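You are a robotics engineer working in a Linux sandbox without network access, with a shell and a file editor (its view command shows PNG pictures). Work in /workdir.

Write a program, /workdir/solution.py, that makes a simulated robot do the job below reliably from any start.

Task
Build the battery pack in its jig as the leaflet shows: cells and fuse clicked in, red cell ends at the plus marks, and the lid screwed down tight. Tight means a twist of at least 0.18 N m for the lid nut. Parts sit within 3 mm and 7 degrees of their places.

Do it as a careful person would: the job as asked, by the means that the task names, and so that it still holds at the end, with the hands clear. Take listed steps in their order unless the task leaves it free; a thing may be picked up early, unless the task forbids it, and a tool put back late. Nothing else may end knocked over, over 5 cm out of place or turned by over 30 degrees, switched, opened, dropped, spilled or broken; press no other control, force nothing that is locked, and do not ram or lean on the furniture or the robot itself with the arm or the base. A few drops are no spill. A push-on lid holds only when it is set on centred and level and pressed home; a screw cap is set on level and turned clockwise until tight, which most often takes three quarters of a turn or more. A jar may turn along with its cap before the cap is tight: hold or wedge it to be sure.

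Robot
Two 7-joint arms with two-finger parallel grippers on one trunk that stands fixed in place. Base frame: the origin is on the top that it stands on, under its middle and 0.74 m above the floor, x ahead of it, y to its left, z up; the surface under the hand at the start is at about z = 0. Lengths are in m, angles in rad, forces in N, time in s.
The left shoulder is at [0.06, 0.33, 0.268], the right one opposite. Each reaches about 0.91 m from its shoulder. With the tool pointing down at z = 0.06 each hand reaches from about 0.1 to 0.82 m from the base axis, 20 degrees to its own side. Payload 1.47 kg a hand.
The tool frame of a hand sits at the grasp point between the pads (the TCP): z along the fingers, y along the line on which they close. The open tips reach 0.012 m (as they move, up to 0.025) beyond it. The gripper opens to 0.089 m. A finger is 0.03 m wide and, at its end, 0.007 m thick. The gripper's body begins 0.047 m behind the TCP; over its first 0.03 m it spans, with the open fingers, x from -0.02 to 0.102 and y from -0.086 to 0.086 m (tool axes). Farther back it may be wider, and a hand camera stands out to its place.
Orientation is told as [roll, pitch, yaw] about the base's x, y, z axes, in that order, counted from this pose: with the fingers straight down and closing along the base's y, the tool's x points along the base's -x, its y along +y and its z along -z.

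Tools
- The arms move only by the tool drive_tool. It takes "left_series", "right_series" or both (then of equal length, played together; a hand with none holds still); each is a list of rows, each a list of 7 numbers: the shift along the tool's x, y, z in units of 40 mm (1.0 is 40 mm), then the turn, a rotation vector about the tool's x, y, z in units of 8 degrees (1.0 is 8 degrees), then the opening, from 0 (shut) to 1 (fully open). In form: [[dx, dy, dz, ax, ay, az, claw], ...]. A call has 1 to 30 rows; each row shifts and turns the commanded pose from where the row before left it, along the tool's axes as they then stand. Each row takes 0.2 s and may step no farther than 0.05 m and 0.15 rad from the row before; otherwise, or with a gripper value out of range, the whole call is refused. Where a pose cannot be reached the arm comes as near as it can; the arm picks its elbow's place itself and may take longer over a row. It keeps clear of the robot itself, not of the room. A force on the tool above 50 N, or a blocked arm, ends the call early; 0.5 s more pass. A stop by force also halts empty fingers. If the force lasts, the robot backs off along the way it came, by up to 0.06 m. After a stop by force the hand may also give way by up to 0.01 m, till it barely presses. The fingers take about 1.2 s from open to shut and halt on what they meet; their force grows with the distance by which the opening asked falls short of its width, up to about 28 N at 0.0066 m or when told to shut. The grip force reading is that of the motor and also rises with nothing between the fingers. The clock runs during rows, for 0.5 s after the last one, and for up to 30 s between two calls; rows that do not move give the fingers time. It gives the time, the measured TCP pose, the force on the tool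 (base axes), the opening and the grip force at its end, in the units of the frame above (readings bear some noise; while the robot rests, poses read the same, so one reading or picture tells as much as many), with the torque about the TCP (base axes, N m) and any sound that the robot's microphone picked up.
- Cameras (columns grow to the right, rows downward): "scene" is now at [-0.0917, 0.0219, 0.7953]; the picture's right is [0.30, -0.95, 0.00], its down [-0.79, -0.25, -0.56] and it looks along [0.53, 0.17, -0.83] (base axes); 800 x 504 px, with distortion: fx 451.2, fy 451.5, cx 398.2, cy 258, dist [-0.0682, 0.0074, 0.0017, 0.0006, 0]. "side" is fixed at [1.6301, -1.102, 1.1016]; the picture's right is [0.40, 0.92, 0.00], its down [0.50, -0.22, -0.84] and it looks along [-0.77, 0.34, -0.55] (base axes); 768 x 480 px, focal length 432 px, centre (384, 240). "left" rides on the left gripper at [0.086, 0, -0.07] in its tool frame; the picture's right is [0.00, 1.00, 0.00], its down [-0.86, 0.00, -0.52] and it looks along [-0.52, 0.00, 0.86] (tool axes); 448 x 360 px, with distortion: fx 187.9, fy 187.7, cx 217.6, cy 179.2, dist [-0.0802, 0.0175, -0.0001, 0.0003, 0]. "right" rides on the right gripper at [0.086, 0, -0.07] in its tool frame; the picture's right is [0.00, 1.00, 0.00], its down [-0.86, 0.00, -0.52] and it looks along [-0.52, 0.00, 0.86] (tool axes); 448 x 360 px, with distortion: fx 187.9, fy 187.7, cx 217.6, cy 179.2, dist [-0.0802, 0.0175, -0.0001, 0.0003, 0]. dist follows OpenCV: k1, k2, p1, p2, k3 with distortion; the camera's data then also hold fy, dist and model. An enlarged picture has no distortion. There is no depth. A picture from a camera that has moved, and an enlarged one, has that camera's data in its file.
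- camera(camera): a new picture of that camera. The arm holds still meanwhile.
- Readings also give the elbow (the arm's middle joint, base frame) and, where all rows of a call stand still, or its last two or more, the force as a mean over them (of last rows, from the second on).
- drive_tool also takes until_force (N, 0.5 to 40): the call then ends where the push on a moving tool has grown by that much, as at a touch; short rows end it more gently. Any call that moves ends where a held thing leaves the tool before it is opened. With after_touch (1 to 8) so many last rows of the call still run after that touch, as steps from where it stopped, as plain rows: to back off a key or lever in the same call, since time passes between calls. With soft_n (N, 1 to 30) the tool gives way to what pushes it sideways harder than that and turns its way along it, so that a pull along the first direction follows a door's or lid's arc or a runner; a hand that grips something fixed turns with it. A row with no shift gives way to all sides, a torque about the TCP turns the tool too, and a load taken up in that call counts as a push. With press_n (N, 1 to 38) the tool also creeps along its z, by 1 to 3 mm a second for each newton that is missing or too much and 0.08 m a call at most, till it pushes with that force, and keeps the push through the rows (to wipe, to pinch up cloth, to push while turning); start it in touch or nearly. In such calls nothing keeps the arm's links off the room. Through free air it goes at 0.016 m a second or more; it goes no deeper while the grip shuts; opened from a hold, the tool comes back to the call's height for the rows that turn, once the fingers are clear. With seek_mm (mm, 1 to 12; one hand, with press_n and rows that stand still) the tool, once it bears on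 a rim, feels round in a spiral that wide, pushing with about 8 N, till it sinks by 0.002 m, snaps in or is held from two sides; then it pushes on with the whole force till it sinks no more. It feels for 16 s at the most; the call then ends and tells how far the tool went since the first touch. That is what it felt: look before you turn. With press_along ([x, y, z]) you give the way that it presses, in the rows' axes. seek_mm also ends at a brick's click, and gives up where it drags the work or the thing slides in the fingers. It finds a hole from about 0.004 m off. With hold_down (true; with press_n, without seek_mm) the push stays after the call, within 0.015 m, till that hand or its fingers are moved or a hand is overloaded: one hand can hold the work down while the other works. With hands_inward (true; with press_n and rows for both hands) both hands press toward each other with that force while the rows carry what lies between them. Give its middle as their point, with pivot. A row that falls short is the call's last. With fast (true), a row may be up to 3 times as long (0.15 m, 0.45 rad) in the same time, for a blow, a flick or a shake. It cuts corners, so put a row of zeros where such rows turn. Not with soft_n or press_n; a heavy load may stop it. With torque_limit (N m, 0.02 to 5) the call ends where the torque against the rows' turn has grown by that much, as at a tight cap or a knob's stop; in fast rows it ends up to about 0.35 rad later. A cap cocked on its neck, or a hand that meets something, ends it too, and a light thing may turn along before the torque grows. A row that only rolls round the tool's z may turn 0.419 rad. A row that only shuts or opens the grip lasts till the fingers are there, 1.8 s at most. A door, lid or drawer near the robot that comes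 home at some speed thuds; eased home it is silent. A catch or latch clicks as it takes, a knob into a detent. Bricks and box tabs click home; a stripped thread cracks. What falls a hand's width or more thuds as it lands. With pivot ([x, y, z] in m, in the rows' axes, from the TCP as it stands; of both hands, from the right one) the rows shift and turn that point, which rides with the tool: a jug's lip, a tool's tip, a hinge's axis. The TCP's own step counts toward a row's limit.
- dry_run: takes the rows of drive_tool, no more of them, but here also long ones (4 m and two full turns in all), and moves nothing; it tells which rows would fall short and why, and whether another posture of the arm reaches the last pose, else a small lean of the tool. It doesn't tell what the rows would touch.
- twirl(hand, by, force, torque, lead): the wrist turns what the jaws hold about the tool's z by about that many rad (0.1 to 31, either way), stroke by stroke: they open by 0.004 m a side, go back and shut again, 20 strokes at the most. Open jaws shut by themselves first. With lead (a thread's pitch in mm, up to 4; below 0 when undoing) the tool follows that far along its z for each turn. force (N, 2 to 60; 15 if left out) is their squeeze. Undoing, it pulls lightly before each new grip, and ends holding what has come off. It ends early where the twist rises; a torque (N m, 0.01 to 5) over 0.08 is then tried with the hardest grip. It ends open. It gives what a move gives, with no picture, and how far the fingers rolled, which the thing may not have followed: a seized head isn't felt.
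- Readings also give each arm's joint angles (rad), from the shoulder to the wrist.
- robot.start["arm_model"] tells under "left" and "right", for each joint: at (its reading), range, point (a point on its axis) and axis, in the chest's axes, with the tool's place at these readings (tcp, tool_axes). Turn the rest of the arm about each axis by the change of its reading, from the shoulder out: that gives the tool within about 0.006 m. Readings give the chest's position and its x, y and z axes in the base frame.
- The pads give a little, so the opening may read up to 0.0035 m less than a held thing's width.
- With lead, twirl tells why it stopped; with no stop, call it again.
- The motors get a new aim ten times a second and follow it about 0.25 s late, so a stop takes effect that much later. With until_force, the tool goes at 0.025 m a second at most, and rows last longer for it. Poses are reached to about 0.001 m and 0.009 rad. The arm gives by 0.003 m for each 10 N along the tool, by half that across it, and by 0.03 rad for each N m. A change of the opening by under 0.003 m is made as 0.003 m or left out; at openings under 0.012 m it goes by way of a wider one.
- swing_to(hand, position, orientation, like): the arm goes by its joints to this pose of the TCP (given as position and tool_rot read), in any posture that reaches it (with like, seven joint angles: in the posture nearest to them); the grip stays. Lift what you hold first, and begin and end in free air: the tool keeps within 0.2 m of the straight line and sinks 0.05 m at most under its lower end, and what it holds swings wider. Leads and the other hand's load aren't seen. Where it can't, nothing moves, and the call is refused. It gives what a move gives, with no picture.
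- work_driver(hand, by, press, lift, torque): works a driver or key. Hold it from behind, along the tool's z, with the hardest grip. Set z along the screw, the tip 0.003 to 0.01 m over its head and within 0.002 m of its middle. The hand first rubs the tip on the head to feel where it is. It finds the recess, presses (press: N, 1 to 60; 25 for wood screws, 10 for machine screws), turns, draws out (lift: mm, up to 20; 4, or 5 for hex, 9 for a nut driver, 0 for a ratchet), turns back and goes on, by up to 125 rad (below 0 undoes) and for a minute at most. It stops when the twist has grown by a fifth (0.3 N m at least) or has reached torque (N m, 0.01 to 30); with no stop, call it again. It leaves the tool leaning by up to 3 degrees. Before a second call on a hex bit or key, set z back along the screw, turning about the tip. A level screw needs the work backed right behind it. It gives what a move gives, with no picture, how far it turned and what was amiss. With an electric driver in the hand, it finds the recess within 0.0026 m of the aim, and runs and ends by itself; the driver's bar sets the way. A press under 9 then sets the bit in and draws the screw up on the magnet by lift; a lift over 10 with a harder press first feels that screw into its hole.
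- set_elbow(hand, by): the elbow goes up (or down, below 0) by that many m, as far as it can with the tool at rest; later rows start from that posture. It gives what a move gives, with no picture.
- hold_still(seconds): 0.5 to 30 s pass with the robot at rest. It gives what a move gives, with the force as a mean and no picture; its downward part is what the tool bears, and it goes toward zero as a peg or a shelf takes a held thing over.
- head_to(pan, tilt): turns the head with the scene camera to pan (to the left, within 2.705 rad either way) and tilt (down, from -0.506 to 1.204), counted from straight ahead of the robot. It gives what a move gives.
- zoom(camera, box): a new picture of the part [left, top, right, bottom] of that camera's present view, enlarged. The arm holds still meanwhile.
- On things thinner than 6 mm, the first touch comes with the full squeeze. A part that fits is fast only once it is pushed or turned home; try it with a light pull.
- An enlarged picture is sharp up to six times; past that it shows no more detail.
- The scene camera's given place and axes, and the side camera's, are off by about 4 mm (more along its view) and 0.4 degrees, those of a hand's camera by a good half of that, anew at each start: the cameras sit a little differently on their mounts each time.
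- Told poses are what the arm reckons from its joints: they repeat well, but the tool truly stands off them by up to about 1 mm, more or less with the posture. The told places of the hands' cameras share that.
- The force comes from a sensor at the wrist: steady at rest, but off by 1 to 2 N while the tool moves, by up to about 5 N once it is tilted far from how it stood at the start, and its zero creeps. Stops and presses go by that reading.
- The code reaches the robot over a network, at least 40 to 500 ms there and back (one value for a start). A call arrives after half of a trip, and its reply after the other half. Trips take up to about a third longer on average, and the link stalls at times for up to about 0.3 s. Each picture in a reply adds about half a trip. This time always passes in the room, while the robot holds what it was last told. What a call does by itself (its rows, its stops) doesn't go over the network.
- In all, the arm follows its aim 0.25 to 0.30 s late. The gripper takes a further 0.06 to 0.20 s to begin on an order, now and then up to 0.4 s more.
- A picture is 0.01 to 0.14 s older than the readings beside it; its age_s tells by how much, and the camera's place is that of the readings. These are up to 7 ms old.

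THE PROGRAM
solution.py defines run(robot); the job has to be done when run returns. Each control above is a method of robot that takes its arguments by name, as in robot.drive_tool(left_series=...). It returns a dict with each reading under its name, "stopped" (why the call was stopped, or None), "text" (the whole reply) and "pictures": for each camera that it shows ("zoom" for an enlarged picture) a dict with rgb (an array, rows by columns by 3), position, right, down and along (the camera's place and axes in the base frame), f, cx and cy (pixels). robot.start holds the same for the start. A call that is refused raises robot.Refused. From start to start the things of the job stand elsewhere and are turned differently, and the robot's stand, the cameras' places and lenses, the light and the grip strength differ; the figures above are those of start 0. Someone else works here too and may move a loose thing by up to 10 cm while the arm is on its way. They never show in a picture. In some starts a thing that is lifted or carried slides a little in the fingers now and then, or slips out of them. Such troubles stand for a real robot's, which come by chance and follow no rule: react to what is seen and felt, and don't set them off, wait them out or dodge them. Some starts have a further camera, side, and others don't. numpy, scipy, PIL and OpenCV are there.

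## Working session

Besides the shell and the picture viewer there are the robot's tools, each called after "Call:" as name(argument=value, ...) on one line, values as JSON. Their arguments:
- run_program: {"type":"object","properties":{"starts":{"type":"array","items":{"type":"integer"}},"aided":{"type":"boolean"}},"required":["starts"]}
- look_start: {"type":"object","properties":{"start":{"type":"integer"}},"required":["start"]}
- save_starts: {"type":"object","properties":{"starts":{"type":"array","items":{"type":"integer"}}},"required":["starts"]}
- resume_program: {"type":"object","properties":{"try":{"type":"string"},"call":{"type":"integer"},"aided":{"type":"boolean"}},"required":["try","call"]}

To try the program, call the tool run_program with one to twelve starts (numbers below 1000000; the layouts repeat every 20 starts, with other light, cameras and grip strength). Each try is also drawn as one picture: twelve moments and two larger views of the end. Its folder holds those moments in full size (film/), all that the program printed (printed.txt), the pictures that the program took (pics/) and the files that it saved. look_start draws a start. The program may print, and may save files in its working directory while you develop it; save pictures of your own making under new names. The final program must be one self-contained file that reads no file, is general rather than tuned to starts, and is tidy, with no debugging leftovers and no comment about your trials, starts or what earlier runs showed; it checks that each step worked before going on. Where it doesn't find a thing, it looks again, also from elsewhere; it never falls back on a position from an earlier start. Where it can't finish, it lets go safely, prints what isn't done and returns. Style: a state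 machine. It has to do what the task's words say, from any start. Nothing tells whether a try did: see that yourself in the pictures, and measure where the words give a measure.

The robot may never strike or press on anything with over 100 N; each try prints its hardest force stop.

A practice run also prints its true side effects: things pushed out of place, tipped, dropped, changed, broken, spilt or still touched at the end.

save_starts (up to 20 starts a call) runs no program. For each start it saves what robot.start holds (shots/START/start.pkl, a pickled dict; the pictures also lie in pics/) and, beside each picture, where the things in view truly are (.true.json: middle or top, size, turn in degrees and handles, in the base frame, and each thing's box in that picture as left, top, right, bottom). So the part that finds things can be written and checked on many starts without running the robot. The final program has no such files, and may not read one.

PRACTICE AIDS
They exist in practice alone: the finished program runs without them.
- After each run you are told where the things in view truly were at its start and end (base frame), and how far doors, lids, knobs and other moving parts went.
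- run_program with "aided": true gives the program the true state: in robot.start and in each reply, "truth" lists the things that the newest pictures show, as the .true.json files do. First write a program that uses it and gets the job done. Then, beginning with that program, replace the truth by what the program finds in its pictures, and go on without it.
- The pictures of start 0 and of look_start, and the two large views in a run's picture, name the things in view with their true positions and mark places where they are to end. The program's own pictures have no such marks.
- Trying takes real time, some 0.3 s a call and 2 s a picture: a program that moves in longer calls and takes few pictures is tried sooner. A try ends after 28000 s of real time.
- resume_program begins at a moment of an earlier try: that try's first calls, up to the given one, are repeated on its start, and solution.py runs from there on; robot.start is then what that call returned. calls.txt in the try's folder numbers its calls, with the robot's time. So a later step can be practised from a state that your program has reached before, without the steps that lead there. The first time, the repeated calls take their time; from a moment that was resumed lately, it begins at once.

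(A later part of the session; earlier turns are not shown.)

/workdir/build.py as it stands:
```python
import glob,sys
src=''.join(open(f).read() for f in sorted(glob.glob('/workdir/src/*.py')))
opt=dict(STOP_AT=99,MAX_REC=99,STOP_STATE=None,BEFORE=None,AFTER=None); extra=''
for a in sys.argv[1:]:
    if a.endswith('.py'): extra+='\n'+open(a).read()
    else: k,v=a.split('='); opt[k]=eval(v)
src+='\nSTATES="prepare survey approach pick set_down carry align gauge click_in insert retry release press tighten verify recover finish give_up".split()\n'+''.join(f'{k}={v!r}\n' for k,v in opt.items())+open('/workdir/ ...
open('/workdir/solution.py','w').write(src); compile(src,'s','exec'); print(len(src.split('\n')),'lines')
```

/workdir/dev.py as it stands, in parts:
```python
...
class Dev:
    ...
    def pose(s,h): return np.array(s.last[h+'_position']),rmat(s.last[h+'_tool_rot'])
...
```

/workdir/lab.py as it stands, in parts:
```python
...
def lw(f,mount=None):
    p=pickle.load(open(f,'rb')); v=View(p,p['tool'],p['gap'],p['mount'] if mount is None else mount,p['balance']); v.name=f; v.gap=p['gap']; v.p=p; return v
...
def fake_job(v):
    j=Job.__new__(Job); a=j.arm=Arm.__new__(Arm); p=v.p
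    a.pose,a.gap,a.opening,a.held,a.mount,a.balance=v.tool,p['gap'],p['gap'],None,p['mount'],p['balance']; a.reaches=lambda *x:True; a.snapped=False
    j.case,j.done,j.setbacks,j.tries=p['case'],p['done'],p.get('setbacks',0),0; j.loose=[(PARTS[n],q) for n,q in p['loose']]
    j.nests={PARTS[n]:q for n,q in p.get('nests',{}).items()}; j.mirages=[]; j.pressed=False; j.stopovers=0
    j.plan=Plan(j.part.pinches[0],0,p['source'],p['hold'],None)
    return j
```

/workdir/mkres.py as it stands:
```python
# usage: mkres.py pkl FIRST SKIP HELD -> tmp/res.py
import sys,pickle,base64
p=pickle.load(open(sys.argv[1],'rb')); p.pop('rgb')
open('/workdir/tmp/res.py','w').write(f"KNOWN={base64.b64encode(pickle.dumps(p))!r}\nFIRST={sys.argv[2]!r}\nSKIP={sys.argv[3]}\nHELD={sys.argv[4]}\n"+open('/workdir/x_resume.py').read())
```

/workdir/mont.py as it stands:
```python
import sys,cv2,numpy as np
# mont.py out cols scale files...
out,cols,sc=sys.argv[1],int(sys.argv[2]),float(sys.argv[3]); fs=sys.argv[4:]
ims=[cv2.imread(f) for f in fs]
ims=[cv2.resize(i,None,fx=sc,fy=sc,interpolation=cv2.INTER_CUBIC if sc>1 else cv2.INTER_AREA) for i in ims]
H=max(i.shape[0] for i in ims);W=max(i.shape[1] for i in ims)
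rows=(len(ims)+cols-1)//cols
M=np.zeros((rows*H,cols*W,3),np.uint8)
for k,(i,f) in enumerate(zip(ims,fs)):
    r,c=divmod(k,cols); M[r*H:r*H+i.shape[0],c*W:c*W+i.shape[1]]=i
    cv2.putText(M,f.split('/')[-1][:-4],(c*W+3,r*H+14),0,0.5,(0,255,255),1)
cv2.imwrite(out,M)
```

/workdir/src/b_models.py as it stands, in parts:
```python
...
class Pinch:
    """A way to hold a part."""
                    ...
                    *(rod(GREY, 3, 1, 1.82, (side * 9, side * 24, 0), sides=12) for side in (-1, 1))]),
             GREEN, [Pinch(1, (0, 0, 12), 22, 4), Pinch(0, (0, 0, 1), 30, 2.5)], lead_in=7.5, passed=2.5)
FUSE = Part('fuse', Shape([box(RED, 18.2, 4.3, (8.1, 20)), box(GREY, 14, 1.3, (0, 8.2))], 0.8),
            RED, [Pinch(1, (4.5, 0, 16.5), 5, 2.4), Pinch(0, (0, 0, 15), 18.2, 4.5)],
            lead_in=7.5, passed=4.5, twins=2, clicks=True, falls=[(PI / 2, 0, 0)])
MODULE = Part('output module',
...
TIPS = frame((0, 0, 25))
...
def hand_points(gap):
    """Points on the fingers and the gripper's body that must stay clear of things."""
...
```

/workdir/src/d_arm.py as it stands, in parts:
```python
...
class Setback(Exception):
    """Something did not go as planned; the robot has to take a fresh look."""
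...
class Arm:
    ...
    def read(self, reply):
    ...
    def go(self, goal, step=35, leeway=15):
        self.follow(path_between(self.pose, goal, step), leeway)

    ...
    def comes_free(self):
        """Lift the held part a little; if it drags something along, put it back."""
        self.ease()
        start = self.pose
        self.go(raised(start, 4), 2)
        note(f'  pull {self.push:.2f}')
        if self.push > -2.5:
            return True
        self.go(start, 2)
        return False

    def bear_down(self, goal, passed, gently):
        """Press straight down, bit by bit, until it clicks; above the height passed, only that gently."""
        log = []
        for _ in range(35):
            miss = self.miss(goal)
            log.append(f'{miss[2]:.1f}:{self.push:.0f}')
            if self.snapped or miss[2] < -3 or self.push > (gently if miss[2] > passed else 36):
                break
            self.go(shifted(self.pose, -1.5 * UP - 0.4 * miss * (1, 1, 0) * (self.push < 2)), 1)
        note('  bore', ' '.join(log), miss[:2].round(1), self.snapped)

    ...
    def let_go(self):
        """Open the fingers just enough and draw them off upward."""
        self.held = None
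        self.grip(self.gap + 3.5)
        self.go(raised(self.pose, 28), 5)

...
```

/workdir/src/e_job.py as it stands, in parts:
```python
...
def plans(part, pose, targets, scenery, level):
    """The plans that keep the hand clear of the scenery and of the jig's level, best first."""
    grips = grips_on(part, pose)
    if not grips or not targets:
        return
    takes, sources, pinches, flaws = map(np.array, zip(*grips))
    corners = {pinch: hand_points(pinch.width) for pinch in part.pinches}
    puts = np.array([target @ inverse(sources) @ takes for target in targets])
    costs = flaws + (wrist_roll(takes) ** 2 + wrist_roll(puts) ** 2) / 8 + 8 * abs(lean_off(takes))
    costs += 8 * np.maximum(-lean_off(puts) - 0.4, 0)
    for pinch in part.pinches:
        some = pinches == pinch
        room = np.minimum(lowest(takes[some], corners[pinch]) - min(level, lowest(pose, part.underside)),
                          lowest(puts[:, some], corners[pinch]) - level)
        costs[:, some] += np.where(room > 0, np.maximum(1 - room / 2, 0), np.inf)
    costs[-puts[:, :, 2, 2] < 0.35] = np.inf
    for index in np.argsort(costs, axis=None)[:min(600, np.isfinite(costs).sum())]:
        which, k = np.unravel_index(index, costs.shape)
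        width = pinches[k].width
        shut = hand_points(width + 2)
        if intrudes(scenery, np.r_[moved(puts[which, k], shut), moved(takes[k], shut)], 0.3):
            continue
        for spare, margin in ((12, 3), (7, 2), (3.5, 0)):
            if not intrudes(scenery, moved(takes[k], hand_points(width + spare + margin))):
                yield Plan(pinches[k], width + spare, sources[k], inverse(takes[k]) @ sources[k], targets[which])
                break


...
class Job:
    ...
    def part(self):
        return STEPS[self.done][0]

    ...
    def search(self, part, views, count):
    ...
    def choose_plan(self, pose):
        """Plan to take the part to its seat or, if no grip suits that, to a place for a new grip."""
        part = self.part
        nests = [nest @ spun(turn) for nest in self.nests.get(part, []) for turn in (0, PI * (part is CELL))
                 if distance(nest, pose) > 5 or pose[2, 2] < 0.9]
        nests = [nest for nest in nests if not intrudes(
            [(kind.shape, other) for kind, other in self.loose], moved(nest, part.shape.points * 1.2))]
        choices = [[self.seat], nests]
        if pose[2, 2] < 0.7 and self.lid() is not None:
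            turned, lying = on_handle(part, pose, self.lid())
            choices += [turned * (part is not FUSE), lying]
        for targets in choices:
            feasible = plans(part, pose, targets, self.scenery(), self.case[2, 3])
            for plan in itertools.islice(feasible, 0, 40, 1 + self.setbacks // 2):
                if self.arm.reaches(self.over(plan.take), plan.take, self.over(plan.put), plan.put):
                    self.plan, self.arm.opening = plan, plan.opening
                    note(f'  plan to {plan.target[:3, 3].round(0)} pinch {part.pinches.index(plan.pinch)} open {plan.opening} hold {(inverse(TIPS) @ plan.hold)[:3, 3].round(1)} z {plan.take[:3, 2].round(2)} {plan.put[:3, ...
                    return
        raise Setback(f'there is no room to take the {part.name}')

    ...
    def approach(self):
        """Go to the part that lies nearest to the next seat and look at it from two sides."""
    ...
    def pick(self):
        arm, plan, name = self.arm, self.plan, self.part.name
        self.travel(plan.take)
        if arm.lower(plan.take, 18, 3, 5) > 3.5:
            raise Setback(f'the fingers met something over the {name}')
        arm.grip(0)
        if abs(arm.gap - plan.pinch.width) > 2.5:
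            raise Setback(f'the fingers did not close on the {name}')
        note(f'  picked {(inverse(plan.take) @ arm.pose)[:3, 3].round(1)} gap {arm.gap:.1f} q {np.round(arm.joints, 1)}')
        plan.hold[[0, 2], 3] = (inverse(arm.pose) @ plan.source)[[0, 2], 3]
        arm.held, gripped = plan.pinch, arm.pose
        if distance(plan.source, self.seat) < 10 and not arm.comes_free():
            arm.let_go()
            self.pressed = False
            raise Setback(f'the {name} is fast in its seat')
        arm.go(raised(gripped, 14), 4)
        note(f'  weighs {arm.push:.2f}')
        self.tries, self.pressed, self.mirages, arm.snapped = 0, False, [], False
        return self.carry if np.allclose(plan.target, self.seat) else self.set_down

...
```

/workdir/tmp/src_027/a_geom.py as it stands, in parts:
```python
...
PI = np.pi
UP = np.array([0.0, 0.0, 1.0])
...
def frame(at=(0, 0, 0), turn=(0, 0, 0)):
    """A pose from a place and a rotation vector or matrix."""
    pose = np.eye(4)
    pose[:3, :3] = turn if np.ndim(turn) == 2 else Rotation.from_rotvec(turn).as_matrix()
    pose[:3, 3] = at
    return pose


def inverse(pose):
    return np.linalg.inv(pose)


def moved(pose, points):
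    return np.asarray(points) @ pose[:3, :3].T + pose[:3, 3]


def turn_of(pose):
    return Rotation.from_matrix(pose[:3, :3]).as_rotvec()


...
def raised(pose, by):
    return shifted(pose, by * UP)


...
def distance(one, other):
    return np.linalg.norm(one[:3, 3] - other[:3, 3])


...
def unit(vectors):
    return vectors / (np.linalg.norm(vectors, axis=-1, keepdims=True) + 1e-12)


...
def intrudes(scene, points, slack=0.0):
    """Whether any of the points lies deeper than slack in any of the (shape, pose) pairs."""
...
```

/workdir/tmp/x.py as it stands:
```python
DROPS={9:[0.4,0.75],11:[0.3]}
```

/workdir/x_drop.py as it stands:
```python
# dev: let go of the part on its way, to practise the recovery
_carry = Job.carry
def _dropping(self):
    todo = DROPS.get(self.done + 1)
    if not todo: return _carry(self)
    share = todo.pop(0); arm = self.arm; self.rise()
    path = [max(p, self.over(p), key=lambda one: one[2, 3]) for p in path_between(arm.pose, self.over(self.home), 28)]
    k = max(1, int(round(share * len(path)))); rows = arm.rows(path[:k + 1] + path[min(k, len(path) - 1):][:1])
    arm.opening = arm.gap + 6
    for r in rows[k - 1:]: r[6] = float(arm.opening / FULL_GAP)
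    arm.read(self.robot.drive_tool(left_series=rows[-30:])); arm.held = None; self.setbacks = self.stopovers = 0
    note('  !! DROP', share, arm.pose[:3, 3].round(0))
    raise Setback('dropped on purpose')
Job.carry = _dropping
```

View /workdir/tmp/m.png

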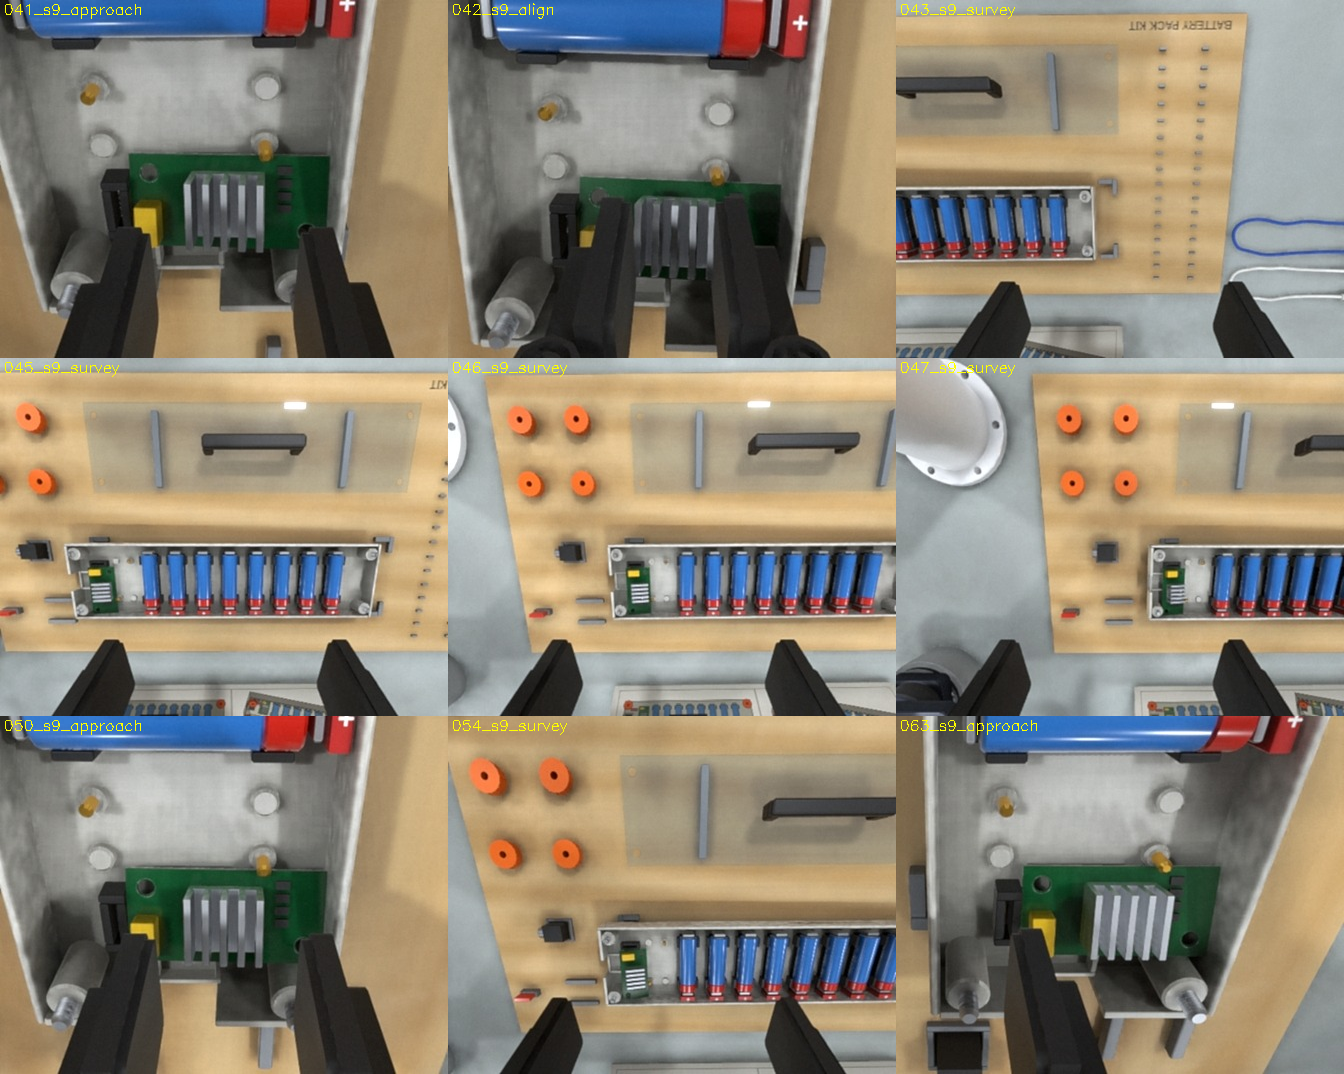

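```bash
cd /workdir && python3 - <<'E'
def sub(p,a,b):
    s=open(p).read(); assert s.count(a)==1,(p,a,s.count(a)); open(p,'w').write(s.replace(a,b))
E_='src/e_job.py'; D='src/d_arm.py'; A='src/a_geom.py'
sub(E_,"""            if not intrudes(scenery, moved(takes[k], hand_points(width + spare + margin))):
""","""            if not intrudes(scenery + [(part.shape, pose)], moved(takes[k], hand_points(width + spare + margin))):
""")
sub(E_,"""        if distance(plan.source, self.seat) < 10 and not arm.comes_free():
            arm.let_go()
            self.pressed = False
            raise Setback(f'the {name} is fast in its seat')
""","""        if not (arm.comes_free() or arm.tips_free(np.cross(UP, plan.source[:3, 2]))):
            arm.let_go()
            self.pressed = False
            raise Setback(f'the {name} is stuck')
""")
sub(D,"self.push > -2.5","self.push > -2.8")
sub(D,'''    def bear_down(self''','''    def tips_free(self, lean):
        """Try to loosen a part that is wedged at a lean, by tipping it farther that way."""
        if np.linalg.norm(lean) < 0.08:
            return False
        start, tips = self.pose, frame((self.pose @ TIPS)[:3, 3])
        self.go(raised(tips @ frame(turn=0.2 * unit(lean)) @ inverse(tips) @ start, 2), 0.5)
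        if self.comes_free():
            return True
        self.go(start, 0.5)
        return False

    def bear_down(self''')
sub('src/b_models.py',"Pinch(1, (0, 0, 12), 22, 4)","Pinch(1, (0, 0, 12), 22, 3.5)")
E
sed -n '680,684p' runs/030_start10/calls.txt; head -3 runs/030_start10/calls.txt; python3 mkres.py runs/030_start10/out/034_s9_survey.pkl survey 0 0; echo 'DROPS={11:[0.3]}' > tmp/x.py; python3 build.py MAX_REC=3 STOP_AT=11 tmp/res.py tmp/x.py x_drop.py
```

```text
680 866.0 s drive_tool
681 867.5 s drive_tool
682 869.5 s swing_to
683 871.1 s drive_tool
684 873.1 s drive_tool
1 3.4 s swing_to
2 5.4 s swing_to
3 6.2 s drive_tool
1486 lines
```

Call:
resume_program(try="030_start10", call=681)

```text
start 10: the program ran to its end; ended at 1164 s after 153 calls; force stops 0; side effects: none; picture: runs/031_start10/film.png
truly, at the start (base frame, m): protection board middle [0.232, 0.105, 0.023], turned -180.0 degrees; output module middle [0.213, 0.185, 0.019], turned -180.0 degrees; battery case lid middle [0.487, 0.3, 0.031], turned -180.0 degrees; pack cell middle [0.747, 0.335, 0.017], turned -90.0 degrees; pack cell middle [0.747, 0.298, 0.017], turned 90.0 degrees; pack cell middle [0.747, 0.261, 0.017], turned 90.0 degrees; pack cell middle [0.747, 0.224, 0.017], turned -90.0 degrees; pack cell middle [0.747, 0.187, 0.017], turned 90.0 degrees; pack cell middle [0.747, 0.15, 0.017], turned -90.0 degrees; pack cell middle [0.747, 0.113, 0.017], turned -90.0 degrees; pack cell middle [0.747, 0.076, 0.017], turned 90.0 degrees; lid nut middle [0.242, 0.33, 0.016], turned -180.0 degrees; lid nut middle [0.18, 0.33, 0.016], turned -180.0 degrees; lid nut middle [0.242, 0.265, 0.016], turned -180.0 degrees; lid nut middle [0.18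, 0.265, 0.016], turned -180.0 degrees; battery pack leaflet middle [0.49, -0.108, 0.133], turned -179.0 degrees
truly, at the end (base frame, m): protection board middle [0.325, 0.137, 0.027], turned -180.0 degrees; output module middle [0.214, 0.185, 0.019], turned -180.0 degrees; battery case lid middle [0.487, 0.3, 0.031], turned -180.0 degrees; pack cell middle [0.384, 0.15, 0.023], turned -180.0 degrees; pack cell middle [0.417, 0.15, 0.024], turned -179.0 degrees; pack cell middle [0.45, 0.15, 0.023], turned -180.0 degrees; pack cell middle [0.516, 0.15, 0.024], turned 180.0 degrees; pack cell middle [0.549, 0.151, 0.023], turned -180.0 degrees; pack cell middle [0.615, 0.151, 0.023], turned 180.0 degrees; pack cell middle [0.582, 0.151, 0.024], turned -180.0 degrees; pack cell middle [0.483, 0.15, 0.023], turned -180.0 degrees; pack fuse middle [0.167, 0.105, 0.02], turned -180.0 degrees; lid nut middle [0.242, 0.33, 0.016], turned -180.0 degrees; lid nut middle [0.18, 0.33, 0.016], turned -180.0 degrees; lid nut middle [0.242, 0.265, 0.016], turned -180.0 degrees; lid nut middle [0.18, 0.265, 0.016], turned -180.0 degrees
step 9: the protection board is stuck
step 9: the protection board is stuck
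step 9: the protection board is stuck
step 9: the protection board is stuck
dev stop
clock 1163.5 calls 153 pictures 32
```

```bash
cd /workdir && grep -v '^  dry\|spot [2347]' runs/031_start10/log.txt | cut -c1-150 | grep -v 'survey\|recover'| head -40; python3 - <<'E'
import cv2,glob
f=sorted(glob.glob('/workdir/runs/031_start10/out/*approach.jpg'))
a=[cv2.resize(cv2.imread(x),None,fx=1.5,fy=1.5,interpolation=cv2.INTER_CUBIC) for x in (f[0],f[-1])]
cv2.imwrite('/workdir/tmp/m.png',cv2.hconcat(a))
E
```

```text
  spot 5 score 0.68 share 0.38 at [322.5 138.8  17.1] [-0.  0.  0.]
  spot 5 score 0.58 share 0.39 at [322.4 138.6  16.1] [-0.  0.  1.]
  spot 5 score 0.51 share 0.39 at [322.4 138.6  16.2] [-0.  0.  0.]
  spot 5 score 0.43 share 0.21 at [322.4 127.1  15.8] [-0.  0.  1.]
  spot 5 score 0.40 share 0.39 at [321.6 137.9  23.5] [-15.  17.  -3.]
[approach step 9 t=881 call 15]
  plan to [348. 152.  17.] pinch 0 open 34 hold [-4.   0.   8.5] z [ 0. -0. -1.] [ 0.  0. -1.]
  spot 5 score 0.64 share 0.80 at [322.6 137.8  19. ] [-5. 12.  1.]
  plan to [348. 152.  17.] pinch 0 open 25.5 hold [-2.6  0.   8.2] z [ 0.   -0.08 -1.  ] [ 0.22  0.   -0.98]
  picked [-0.6  0.1  0.8] gap 21.9 q [ 1.  -0.1 -0.4  2.8  0.   0.4  0.6]
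  pull -3.70
  pull -3.90
  !! pick Setback('the protection board is stuck') call 41 [325. 140.  81.]
  spot 5 score 0.71 share 0.41 at [322.5 138.7  17.3] [-0.  0.  0.]
  spot 5 score 0.60 share 0.42 at [322.5 138.6  17. ] [-0.  0.  1.]
  spot 5 score 0.44 share 0.53 at [322.2 138.6  19.6] [-4. 14.  1.]
[approach step 9 t=964 call 58]
  plan to [348. 152.  17.] pinch 0 open 34 hold [-4.   0.   8.5] z [ 0. -0. -1.] [ 0.  0. -1.]
  spot 5 score 0.66 share 0.79 at [322.7 137.6  19.4] [-5. 11.  1.]
  plan to [348. 152.  17.] pinch 0 open 25.5 hold [-2.3 -0.   8.3] z [ 0.   -0.08 -1.  ] [ 0.19  0.   -0.98]
  picked [ 0.1 -0.1  0.6] gap 21.9 q [ 0.9 -0.1 -0.3  2.8  0.   0.4  0.6]
  pull -5.60
  pull -5.20
  !! pick Setback('the protection board is stuck') call 81 [324. 140.  82.]
  spot 5 score 0.47 share 0.50 at [322.1 138.7  19.7] [-1. 13.  0.]
  spot 5 score 0.47 share 0.49 at [322.  138.8  19.7] [-0. 13.  0.]
  spot 5 score 0.32 share 0.18 at [320.3 136.2  14.8] [ 0. -0. -4.]
  spot 5 score 0.31 share 0.49 at [322.1 138.7  19.7] [-0. 13.  0.]
  spot 5 score 0.26 share 0.27 at [322.9 139.7  22.2] [0. 0. 1.]
[approach step 9 t=1042 call 98]
  plan to [348. 152.  16.] pinch 0 open 25.5 hold [-2.7 -0.   8.2] z [ 0.   -0.01 -1.  ] [ 0.23  0.   -0.97]
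  spot 5 score 0.71 share 0.54 at [323.6 138.2  19.3] [-0.  0. -0.]
  spot 5 score 0.61 share 0.54 at [323.2 138.2  18.6] [-0.  0. -0.]
  spot 5 score 0.61 share 0.54 at [323.3 138.2  18.8] [-0. -0. -0.]
  plan to [348. 152.  16.] pinch 0 open 25.5 hold [-0.   0.   8.5] z [-0. -0. -1.] [ 0.  0. -1.]
  picked [0.  0.2 0.3] gap 22.4 q [ 0.9 -0.1 -0.3  2.8 -0.1  0.5  0.7]
  pull -5.50
  !! pick Setback('the protection board is stuck') call 119 [324. 138.  83.]
  spot 5 score 0.82 share 0.38 at [321.7 138.   17.5] [-0.  0.  0.]
  spot 5 score 0.73 share 0.39 at [321.9 138.1  18.7] [ 0.  0. -1.]
```

View /workdir/tmp/m.png

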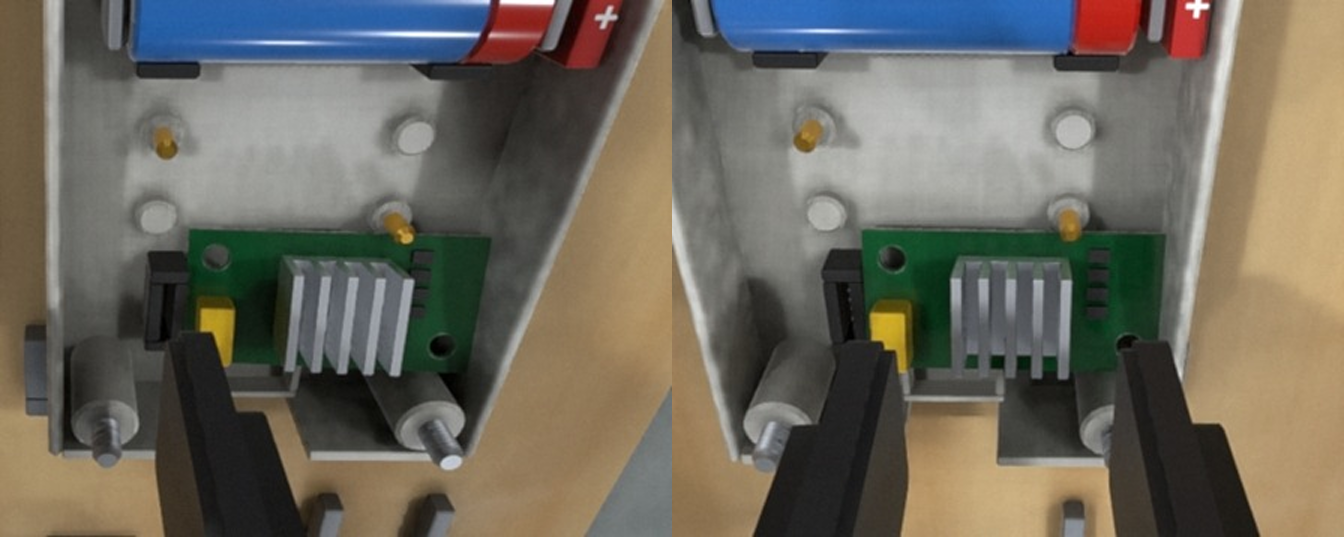

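```bash
cd /workdir && python3 - <<'E'
def sub(p,a,b):
    s=open(p).read(); assert s.count(a)==1,(p,a,s.count(a)); open(p,'w').write(s.replace(a,b))
E_='src/e_job.py'; D='src/d_arm.py'
sub(E_,"if not (arm.comes_free() or arm.tips_free(np.cross(UP, plan.source[:3, 2]))):","if not arm.comes_free():")
s=open(D).read(); i,j=s.index('    def tips_free'),s.index('    def bear_down'); open(D,'w').write(s[:i]+s[j:])
E
python3 mkres.py runs/030_start10/out/010_s9_survey.pkl survey 0 0; echo 'DROPS={10:[0.35],11:[0.3]}' > tmp/x.py; python3 build.py MAX_REC=6 STOP_AT=11 tmp/res.py tmp/x.py x_drop.py
```

```text
1475 lines
```

Call:
resume_program(try="030_start10", call=585)

```text
start 10: the program ran to its end; ended at 1156 s after 243 calls; force stops 0; side effects: none; picture: runs/032_start10/film.png
truly, at the start (base frame, m): protection board middle [0.232, 0.105, 0.023], turned -180.0 degrees; output module middle [0.213, 0.185, 0.019], turned -180.0 degrees; battery case lid middle [0.487, 0.3, 0.031], turned -180.0 degrees; pack cell middle [0.747, 0.335, 0.017], turned -90.0 degrees; pack cell middle [0.747, 0.298, 0.017], turned 90.0 degrees; pack cell middle [0.747, 0.261, 0.017], turned 90.0 degrees; pack cell middle [0.747, 0.224, 0.017], turned -90.0 degrees; pack cell middle [0.747, 0.187, 0.017], turned 90.0 degrees; pack cell middle [0.747, 0.15, 0.017], turned -90.0 degrees; pack cell middle [0.747, 0.113, 0.017], turned -90.0 degrees; pack cell middle [0.747, 0.076, 0.017], turned 90.0 degrees; lid nut middle [0.242, 0.33, 0.016], turned -180.0 degrees; lid nut middle [0.18, 0.33, 0.016], turned -180.0 degrees; lid nut middle [0.242, 0.265, 0.016], turned -180.0 degrees; lid nut middle [0.18, 0.265, 0.016], turned -180.0 degrees; battery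 pack leaflet middle [0.49, -0.108, 0.133], turned -179.0 degrees
truly, at the end (base frame, m): protection board middle [0.324, 0.137, 0.027], turned -180.0 degrees; output module middle [0.214, 0.185, 0.019], turned -180.0 degrees; battery case lid middle [0.487, 0.3, 0.031], turned -180.0 degrees; pack cell middle [0.384, 0.15, 0.023], turned -180.0 degrees; pack cell middle [0.417, 0.15, 0.024], turned -179.0 degrees; pack cell middle [0.45, 0.15, 0.023], turned -180.0 degrees; pack cell middle [0.516, 0.151, 0.024], turned 180.0 degrees; pack cell middle [0.549, 0.151, 0.023], turned -180.0 degrees; pack cell middle [0.615, 0.151, 0.023], turned 180.0 degrees; pack cell middle [0.582, 0.151, 0.024], turned -180.0 degrees; pack cell middle [0.483, 0.15, 0.023], turned -180.0 degrees; pack fuse middle [0.167, 0.105, 0.02], turned -180.0 degrees; lid nut middle [0.242, 0.33, 0.016], turned -180.0 degrees; lid nut middle [0.18, 0.33, 0.016], turned -180.0 degrees; lid nut middle [0.242, 0.265, 0.016], turned -180.0 degrees; lid nut middle [0.18, 0.265, 0.016], turned -180.0 degrees
step 9: the protection board is stuck
step 9: the protection board is stuck
step 9: the protection board is stuck
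step 9: the protection board is stuck
step 9: the protection board is stuck
step 9: the protection board is stuck
step 9: the protection board is stuck
dev stop
clock 1155.6 calls 243 pictures 56
```

```bash
cd /workdir && python3 mkres.py runs/029_start10/out/041_s9_verify.pkl approach 1 0; echo 'DROPS={10:[0.3],11:[0.3],12:[0.5],13:[0.5],14:[0.5]}' > tmp/x.py; python3 build.py MAX_REC=9 STOP_AT=14 tmp/res.py tmp/x.py x_drop.py
cat > lg.sh <<'E'
grep -v '^  dry\|^  spot\|^.survey\|^.recover\|weighs\|twirl\|gauge' runs/$1*/log.txt | sed 's/  */ /g' | cut -c1-${2:-130}
E
```

```text
1475 lines
```

Call:
resume_program(try="029_start10", call=556)

```text
start 10: the program ran to its end; ended at 1273 s after 360 calls; force stops 0; side effects: none; picture: runs/033_start10/film.png
truly, at the start (base frame, m): protection board middle [0.232, 0.105, 0.023], turned -180.0 degrees; output module middle [0.213, 0.185, 0.019], turned -180.0 degrees; battery case lid middle [0.487, 0.3, 0.031], turned -180.0 degrees; pack cell middle [0.747, 0.335, 0.017], turned -90.0 degrees; pack cell middle [0.747, 0.298, 0.017], turned 90.0 degrees; pack cell middle [0.747, 0.261, 0.017], turned 90.0 degrees; pack cell middle [0.747, 0.224, 0.017], turned -90.0 degrees; pack cell middle [0.747, 0.187, 0.017], turned 90.0 degrees; pack cell middle [0.747, 0.15, 0.017], turned -90.0 degrees; pack cell middle [0.747, 0.113, 0.017], turned -90.0 degrees; pack cell middle [0.747, 0.076, 0.017], turned 90.0 degrees; lid nut middle [0.242, 0.33, 0.016], turned -180.0 degrees; lid nut middle [0.18, 0.33, 0.016], turned -180.0 degrees; lid nut middle [0.242, 0.265, 0.016], turned -180.0 degrees; lid nut middle [0.18, 0.265, 0.016], turned -180.0 degrees; battery pack leaflet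 middle [0.49, -0.108, 0.133], turned -179.0 degrees
truly, at the end (base frame, m): protection board middle [0.349, 0.151, 0.024], turned -180.0 degrees; output module middle [0.214, 0.185, 0.019], turned -180.0 degrees; battery case lid middle [0.487, 0.3, 0.031], turned -180.0 degrees; pack cell middle [0.384, 0.151, 0.023], turned -180.0 degrees; pack cell middle [0.417, 0.151, 0.024], turned -180.0 degrees; pack cell middle [0.45, 0.151, 0.023], turned 180.0 degrees; pack cell middle [0.516, 0.151, 0.024], turned 180.0 degrees; pack cell middle [0.549, 0.151, 0.023], turned -180.0 degrees; pack cell middle [0.615, 0.151, 0.023], turned 180.0 degrees; pack cell middle [0.582, 0.151, 0.024], turned -180.0 degrees; pack cell middle [0.483, 0.151, 0.023], turned -180.0 degrees; pack fuse middle [0.317, 0.184, 0.018], turned -180.0 degrees; lid nut middle [0.242, 0.33, 0.016], turned -180.0 degrees; lid nut middle [0.18, 0.33, 0.016], turned -180.0 degrees; lid nut middle [0.242, 0.265, 0.016], turned -180.0 degrees; lid nut middle [0.18, 0.265, 0.016], turned -180.0 degrees
step 10: dropped on purpose
step 10: the fuse is not down in its seat
step 10: the fuse is not down in its seat
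step 10: there is no room to take the fuse
step 10: the fuse is not down in its seat
step 10: the fuse has slid too far in the fingers
step 10: there is no room to take the fuse
step 10: there is no room to take the fuse
step 10: there is no room to take the fuse
Not done: fuse, output module, lid, nut, nut, nut, nut
clock 1272.8 calls 360 pictures 70
```

```bash
cd /workdir && grep -v '^  dry\|^  spot [2357]\|^.survey\|^.recover\|weighs\|twirl\|gauge' runs/033*/log.txt | sed 's/  */ /g' | cut -c1-130 | head -64; ls runs/033_start10/out/*.jpg | grep -v survey | xargs -n1 basename | tr '\n' ' '; python3 mont.py tmp/m.png 3 1.0 $(ls runs/033_start10/out/*.jpg | grep -v survey | sed -n 3,11p)
```

```text
[approach step 10 t=0 call 1]
 plan to [320. 172. 13.] pinch 0 open 17 hold [-7.2 0. 13.8] z [ 0.17 0. -0.99] [ 0.17 0. -0.99]
 spot 4 score 0.91 share 0.79 at [167.3 106. 9.6] [ 0. 0. -180.]
 plan to [320. 172. 13.] pinch 0 open 17 hold [-7.2 0. 13.8] z [ 0.17 0. -0.99] [ 0.17 0. -0.99]
 picked [ 0.1 -0.2 0.1] gap 5.1 q [ 1.9 -0.5 -0.8 3. -1. 0.7 1.9]
 pull -0.50
 !! DROP 0.3 [245. 139. 93.]
 spot 4 score 0.68 share 0.34 at [184.3 127.3 5.7] [ -0. 0. -173.]
 spot 4 score 0.63 share 0.31 at [177.7 124.9 0.5] [ 0. 0. 12.]
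 spot 4 score 0.45 share 0.35 at [184.3 127.4 6. ] [ 0. -0. 8.]
 spot 4 score 0.32 share 0.32 at [184.3 127.2 5.8] [ 0. 0. -173.]
 spot 4 score 0.27 share 0.36 at [178. 128.6 5.5] [ -0. 0. -12.]
[approach step 10 t=652 call 40]
 plan to [320. 173. 14.] pinch 0 open 17 hold [-7.2 -0. 13.8] z [ 0.17 0.02 -0.99] [ 0.17 0. -0.99]
 spot 4 score 0.66 share 0.29 at [176.8 123.9 -1.3] [ 0. -0. -1.]
 spot 4 score 0.65 share 0.19 at [184.8 125.1 5.2] [ -0. 0. -176.]
 spot 4 score 0.33 share 0.28 at [176.6 123.8 -2.1] [ -0. 0. 178.]
 plan to [320. 173. 14.] pinch 0 open 8.5 hold [-7.2 0. 13.8] z [ 0.17 -0. -0.99] [ 0.17 0. -0.99]
 picked [ 1. -0.7 0.1] gap 5.1 q [ 2.1 -0.9 -1.3 3. -1.4 1. 2. ]
 pull 0.00
 held [ 1.2 -0.1 -1.4 9.5 -0.1] share 0.57
 case [ 1.1 -0.2 -0.2 3.6] share 0.73
 bore -1.6:1 -1.7:3 -1.8:8 -1.8:10 -2.0:13 -2.4:18 -3.1:18 [ 0.4 -1.1] False
 insert [ 0.4 -0.5 -1.6] [ 0.8 -1.7 -3.1] False False
 pressed 6.6 False
 !! press Setback('the fuse is not down in its seat') call 96 [326. 170. 76.]
 spot 4 score 0.67 share 0.34 at [327.4 172.9 14.6] [ -0. -0. -175.]
 spot 4 score 0.67 share 0.29 at [322.7 170.6 14.8] [-0. -0. -3.]
 spot 4 score 0.47 share 0.21 at [323. 172.5 15.1] [ -0. -0. -34.]
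 spot 4 score 0.46 share 0.21 at [322.6 172.7 15.9] [ 0. 0. 150.]
 spot 4 score 0.44 share 0.23 at [322.2 171.2 7.7] [ -0. -0. -146.]
 spot 4 score 0.47 share 0.23 at [323.2 158.4 27.3] [ 5. 125. 125.]
 spot 4 score 0.38 share 0.31 at [323.1 188.1 31.6] [90. -3. -3.]
 spot 4 score 0.33 share 0.16 at [333.7 160.5 29.9] [ 29. -111. -111.]
 spot 4 score 0.31 share 0.14 at [312.4 162.3 30. ] [46. 97. 97.]
[approach step 10 t=762 call 113]
 plan to [320. 173. 14.] pinch 0 open 12 hold [-13.6 0. 12.5] z [ 0.32 0.03 -0.95] [ 0.32 0. -0.95]
 spot 4 score 0.72 share 0.48 at [318.8 171.2 12.9] [ 0. -0. -0.]
 spot 4 score 0.61 share 0.52 at [327.2 171.3 20.6] [ 0. -0. -180.]
 spot 4 score 0.57 share 0.60 at [319.1 171.3 10.3] [ -0. 0. 179.]
 plan to [320. 173. 14.] pinch 0 open 17 hold [-11.2 0. 14.5] z [ 0.17 -0. -0.99] [ 0.17 0. -0.99]
 picked [0.4 0.4 0.5] gap 5.1 q [ 0.7 -0.2 -0.2 2.9 -0.4 0.3 0.9]
 pull 0.00
 held [ 1.3 -0.1 -1.3 7.7 -0.2] share 0.69
 case [ 0.7 -1.2 -0.1 -1.1] share 0.64
 bore -2.6:0 -2.7:3 -2.7:9 -2.7:11 -2.7:17 -2.7:20 -2.7:23 [ 0.3 -0.6] False
 insert [ 0.1 -0.6 -2.6] [ 0.4 -1.1 -2.7] False False
 pressed 6.2 False
 !! press Setback('the fuse is not down in its seat') call 164 [326. 170. 77.]
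 spot 4 score 0.81 share 0.50 at [325.2 173.2 18.3] [ 0. 0. 180.]
[approach step 10 t=870 call 181]
 plan to [320. 173. 15.] pinch 0 open 17 hold [-7.2 0. 13.8] z [ 0.17 -0. -0.99] [ 0.17 0. -0.99]
 spot 4 score 0.59 share 0.56 at [327.4 171.3 12.6] [ -0. 0. 179.]
 spot 4 score 0.52 share 0.70 at [318.7 171.4 10.7] [ -0. 0. 179.]
 spot 4 score 0.51 share 0.67 at [318.6 171.4 10.7] [-0. -0. -1.]
 spot 4 score 0.47 share 0.66 at [320.9 171.4 10.8] [ 0. -0. -1.]
 !! approach Setback('there is no room to take the fuse') call 186 [325. 174. 82.]
 spot 4 score 0.80 share 0.28 at [321.2 171.6 19.2] [ 0. 0. -169.]
 spot 4 score 0.66 share 0.28 at [320. 174.6 23.6] [ 0. -0. -12.]
 spot 4 score 0.47 share 0.40 at [320.7 172.1 19.5] [ 0. -0. 16.]
 spot 4 score 0.36 share 0.29 at [319.6 156.2 29.4] [ 10. 122. 122.]
[approach step 10 t=930 call 203]
 plan to [319. 173. 14.] pinch 0 open 12 hold [-7.2 -0. 13.8] z [ 0.17 0.03 -0.99] [ 0.17 0. -0.99]
 spot 4 score 0.90 share 0.42 at [327.3 171.6 19.7] [ 0. -0. -175.]
000_s10_approach.jpg 001_s10_approach.jpg 008_s10_approach.jpg 009_s10_approach.jpg 010_s10_align.jpg 017_s10_approach.jpg 018_s10_approach.jpg 019_s10_align.jpg 026_s10_approach.jpg 027_s10_approach.jpg 034_s10_approach.jpg 035_s10_approach.jpg 036_s10_align.jpg 043_s10_approach.jpg 044_s10_approach.jpg 045_s10_align.jpg 052_s10_approach.jpg 053_s10_approach.jpg 060_s10_approach.jpg 061_s10_approach.jpg 068_s10_approach.jpg 069_s10_approach.jpg 
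```

View /workdir/tmp/m.png

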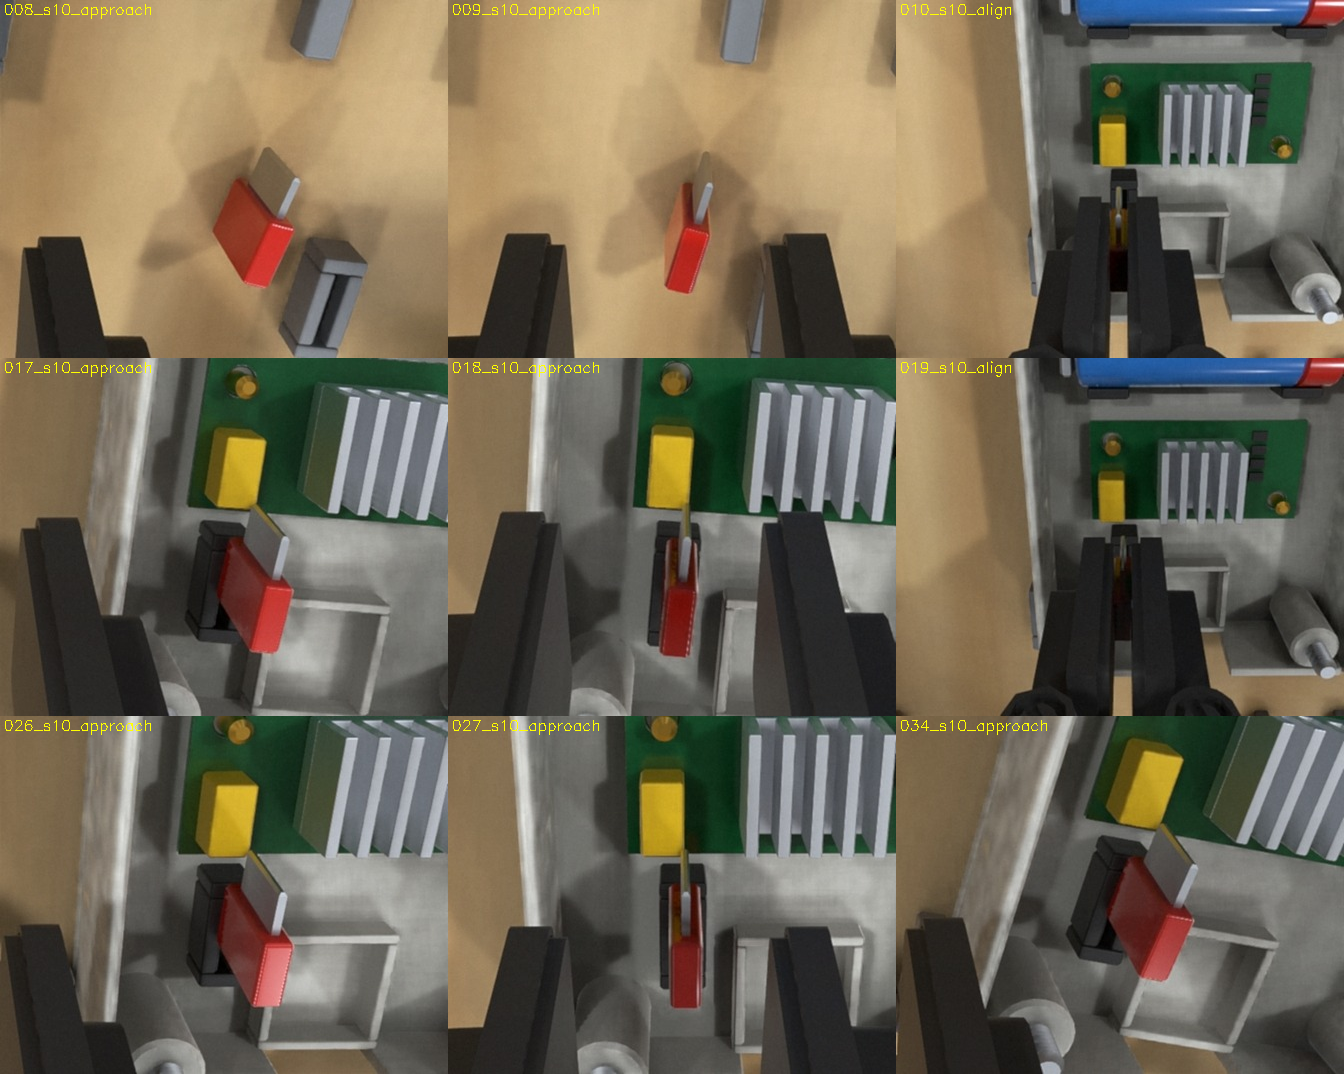

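```bash
cd /workdir && python3 - <<'E'
def sub(p,a,b):
    s=open(p).read(); assert s.count(a)==1,(p,a,s.count(a)); open(p,'w').write(s.replace(a,b))
E_='src/e_job.py'
sub('src/b_models.py',"falls=[(PI / 2, 0, 0)])","falls=[(PI / 2, 0, 0), (0, PI / 2, 0), (0, PI, 0)])")
sub(E_,"turned * (part is not FUSE)","turned * bool(part is not FUSE or pose[2, 2] < -0.7)")
E
cat > t33.py <<'E'
from lab import *
r='runs/'+sys.argv[1]
for spec in sys.argv[2:]:
    a,b=map(int,spec.split('-')); vs=[lw(glob.glob(f'{r}/out/{k:03d}*.pkl')[0]) for k in range(a,b+1)]
    j=fake_job(vs[0]); j.setbacks=1; print('--',spec); t=time.time()
    j.loose=[(p,q) for p,q in j.loose if p is not j.part]
    f=j.search(j.part,vs,1); print('=>',[(q[:3,3],np.degrees(turn_of(q)).round()) for q in f],round(time.time()-t))
    if f:
        try: j.choose_plan(f[0])
        except Setback as e: print(e)
E
python3 t33.py 033_start10 2-7 8-9 17-18 26-27 | cut -c1-130
```

```text
-- 2-7
  spot 4 score 0.69 share 0.27 at [178.9 125.4   2.2] [  -0.    0. -169.]
  spot 4 score 0.62 share 0.31 at [177.7 124.9   0.6] [ 0.  0. 12.]
  spot 4 score 0.45 share 0.35 at [184.3 127.4   6. ] [ 0. -0.  8.]
  spot 4 score 0.28 share 0.37 at [184.5 126.1   3. ] [ -0.  -0. 169.]
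  spot 4 score 0.27 share 0.36 at [178.1 128.6   5.7] [  0.   0. -13.]
  spot 4 score 0.69 share 0.48 at [194.9 122.6  17.4] [-121.   12.  121.]
  spot 4 score 0.67 share 0.53 at [166.9 126.2  17.9] [-0. 90.  0.]
  spot 4 score 0.55 share 0.20 at [171.4 116.4  10.6] [-38.  84.  38.]
  spot 4 score 0.45 share 0.19 at [192.7 134.   10.9] [ 107.   34. -107.]
  spot 4 score 0.43 share 0.19 at [171.8 116.3  10.4] [-34.  85.  34.]
=> [(array([166.9 , 126.18,  17.9 ]), array([-0., 90.,  0.]))] 3
  plan to [320. 172.  13.] pinch 0 open 17 hold [-25.2   0.    8.4] z [-0.41 -0.   -0.91] [-0.91 -0.   -0.41]
-- 8-9
  spot 4 score 0.66 share 0.29 at [176.8 123.9  -1.3] [ 0. -0. -1.]
  spot 4 score 0.65 share 0.19 at [184.8 125.1   5.2] [  -0.    0. -176.]
  spot 4 score 0.33 share 0.28 at [176.6 123.8  -2.1] [ -0.   0. 178.]
  spot 4 score 0.80 share 0.61 at [196.3 122.9  18.4] [-123.    8.  123.]
=> [(array([196.34, 122.89,  18.43]), array([-123.,    8.,  123.]))] 1
  plan to [320. 173.  14.] pinch 0 open 12 hold [-25.2  -0.    8.4] z [ 0.4  -0.05 -0.91] [-0.91 -0.   -0.41]
-- 17-18
  spot 4 score 0.72 share 0.48 at [318.8 171.2  12.9] [ 0. -0. -0.]
  spot 4 score 0.61 share 0.52 at [327.2 171.3  20.6] [   0.   -0. -180.]
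  spot 4 score 0.57 share 0.60 at [319.1 171.3  10.3] [ -0.   0. 179.]
  spot 4 score 0.75 share 0.67 at [310.  172.   31.4] [ 1. 90. -1.]
=> [(array([309.97, 172.04,  31.44]), array([ 1., 90., -1.]))] 1
  plan to [166. 106.  10.] pinch 0 open 17 hold [ 2.7  0.  14. ] z [-0.78  0.03 -0.62] [ 0.62  0.01 -0.78]
-- 26-27
  spot 4 score 0.59 share 0.56 at [327.4 171.3  12.6] [ -0.   0. 179.]
  spot 4 score 0.52 share 0.70 at [318.7 171.4  10.7] [ -0.   0. 179.]
  spot 4 score 0.51 share 0.67 at [318.6 171.4  10.7] [-0. -0. -1.]
  spot 4 score 0.47 share 0.66 at [320.9 171.4  10.8] [ 0. -0. -1.]
  spot 4 score 0.69 share 0.78 at [307.7 172.2  22.1] [ 3. 90. -3.]
=> [(array([307.74, 172.25,  22.13]), array([ 3., 90., -3.]))] 1
there is no room to take the fuse
```

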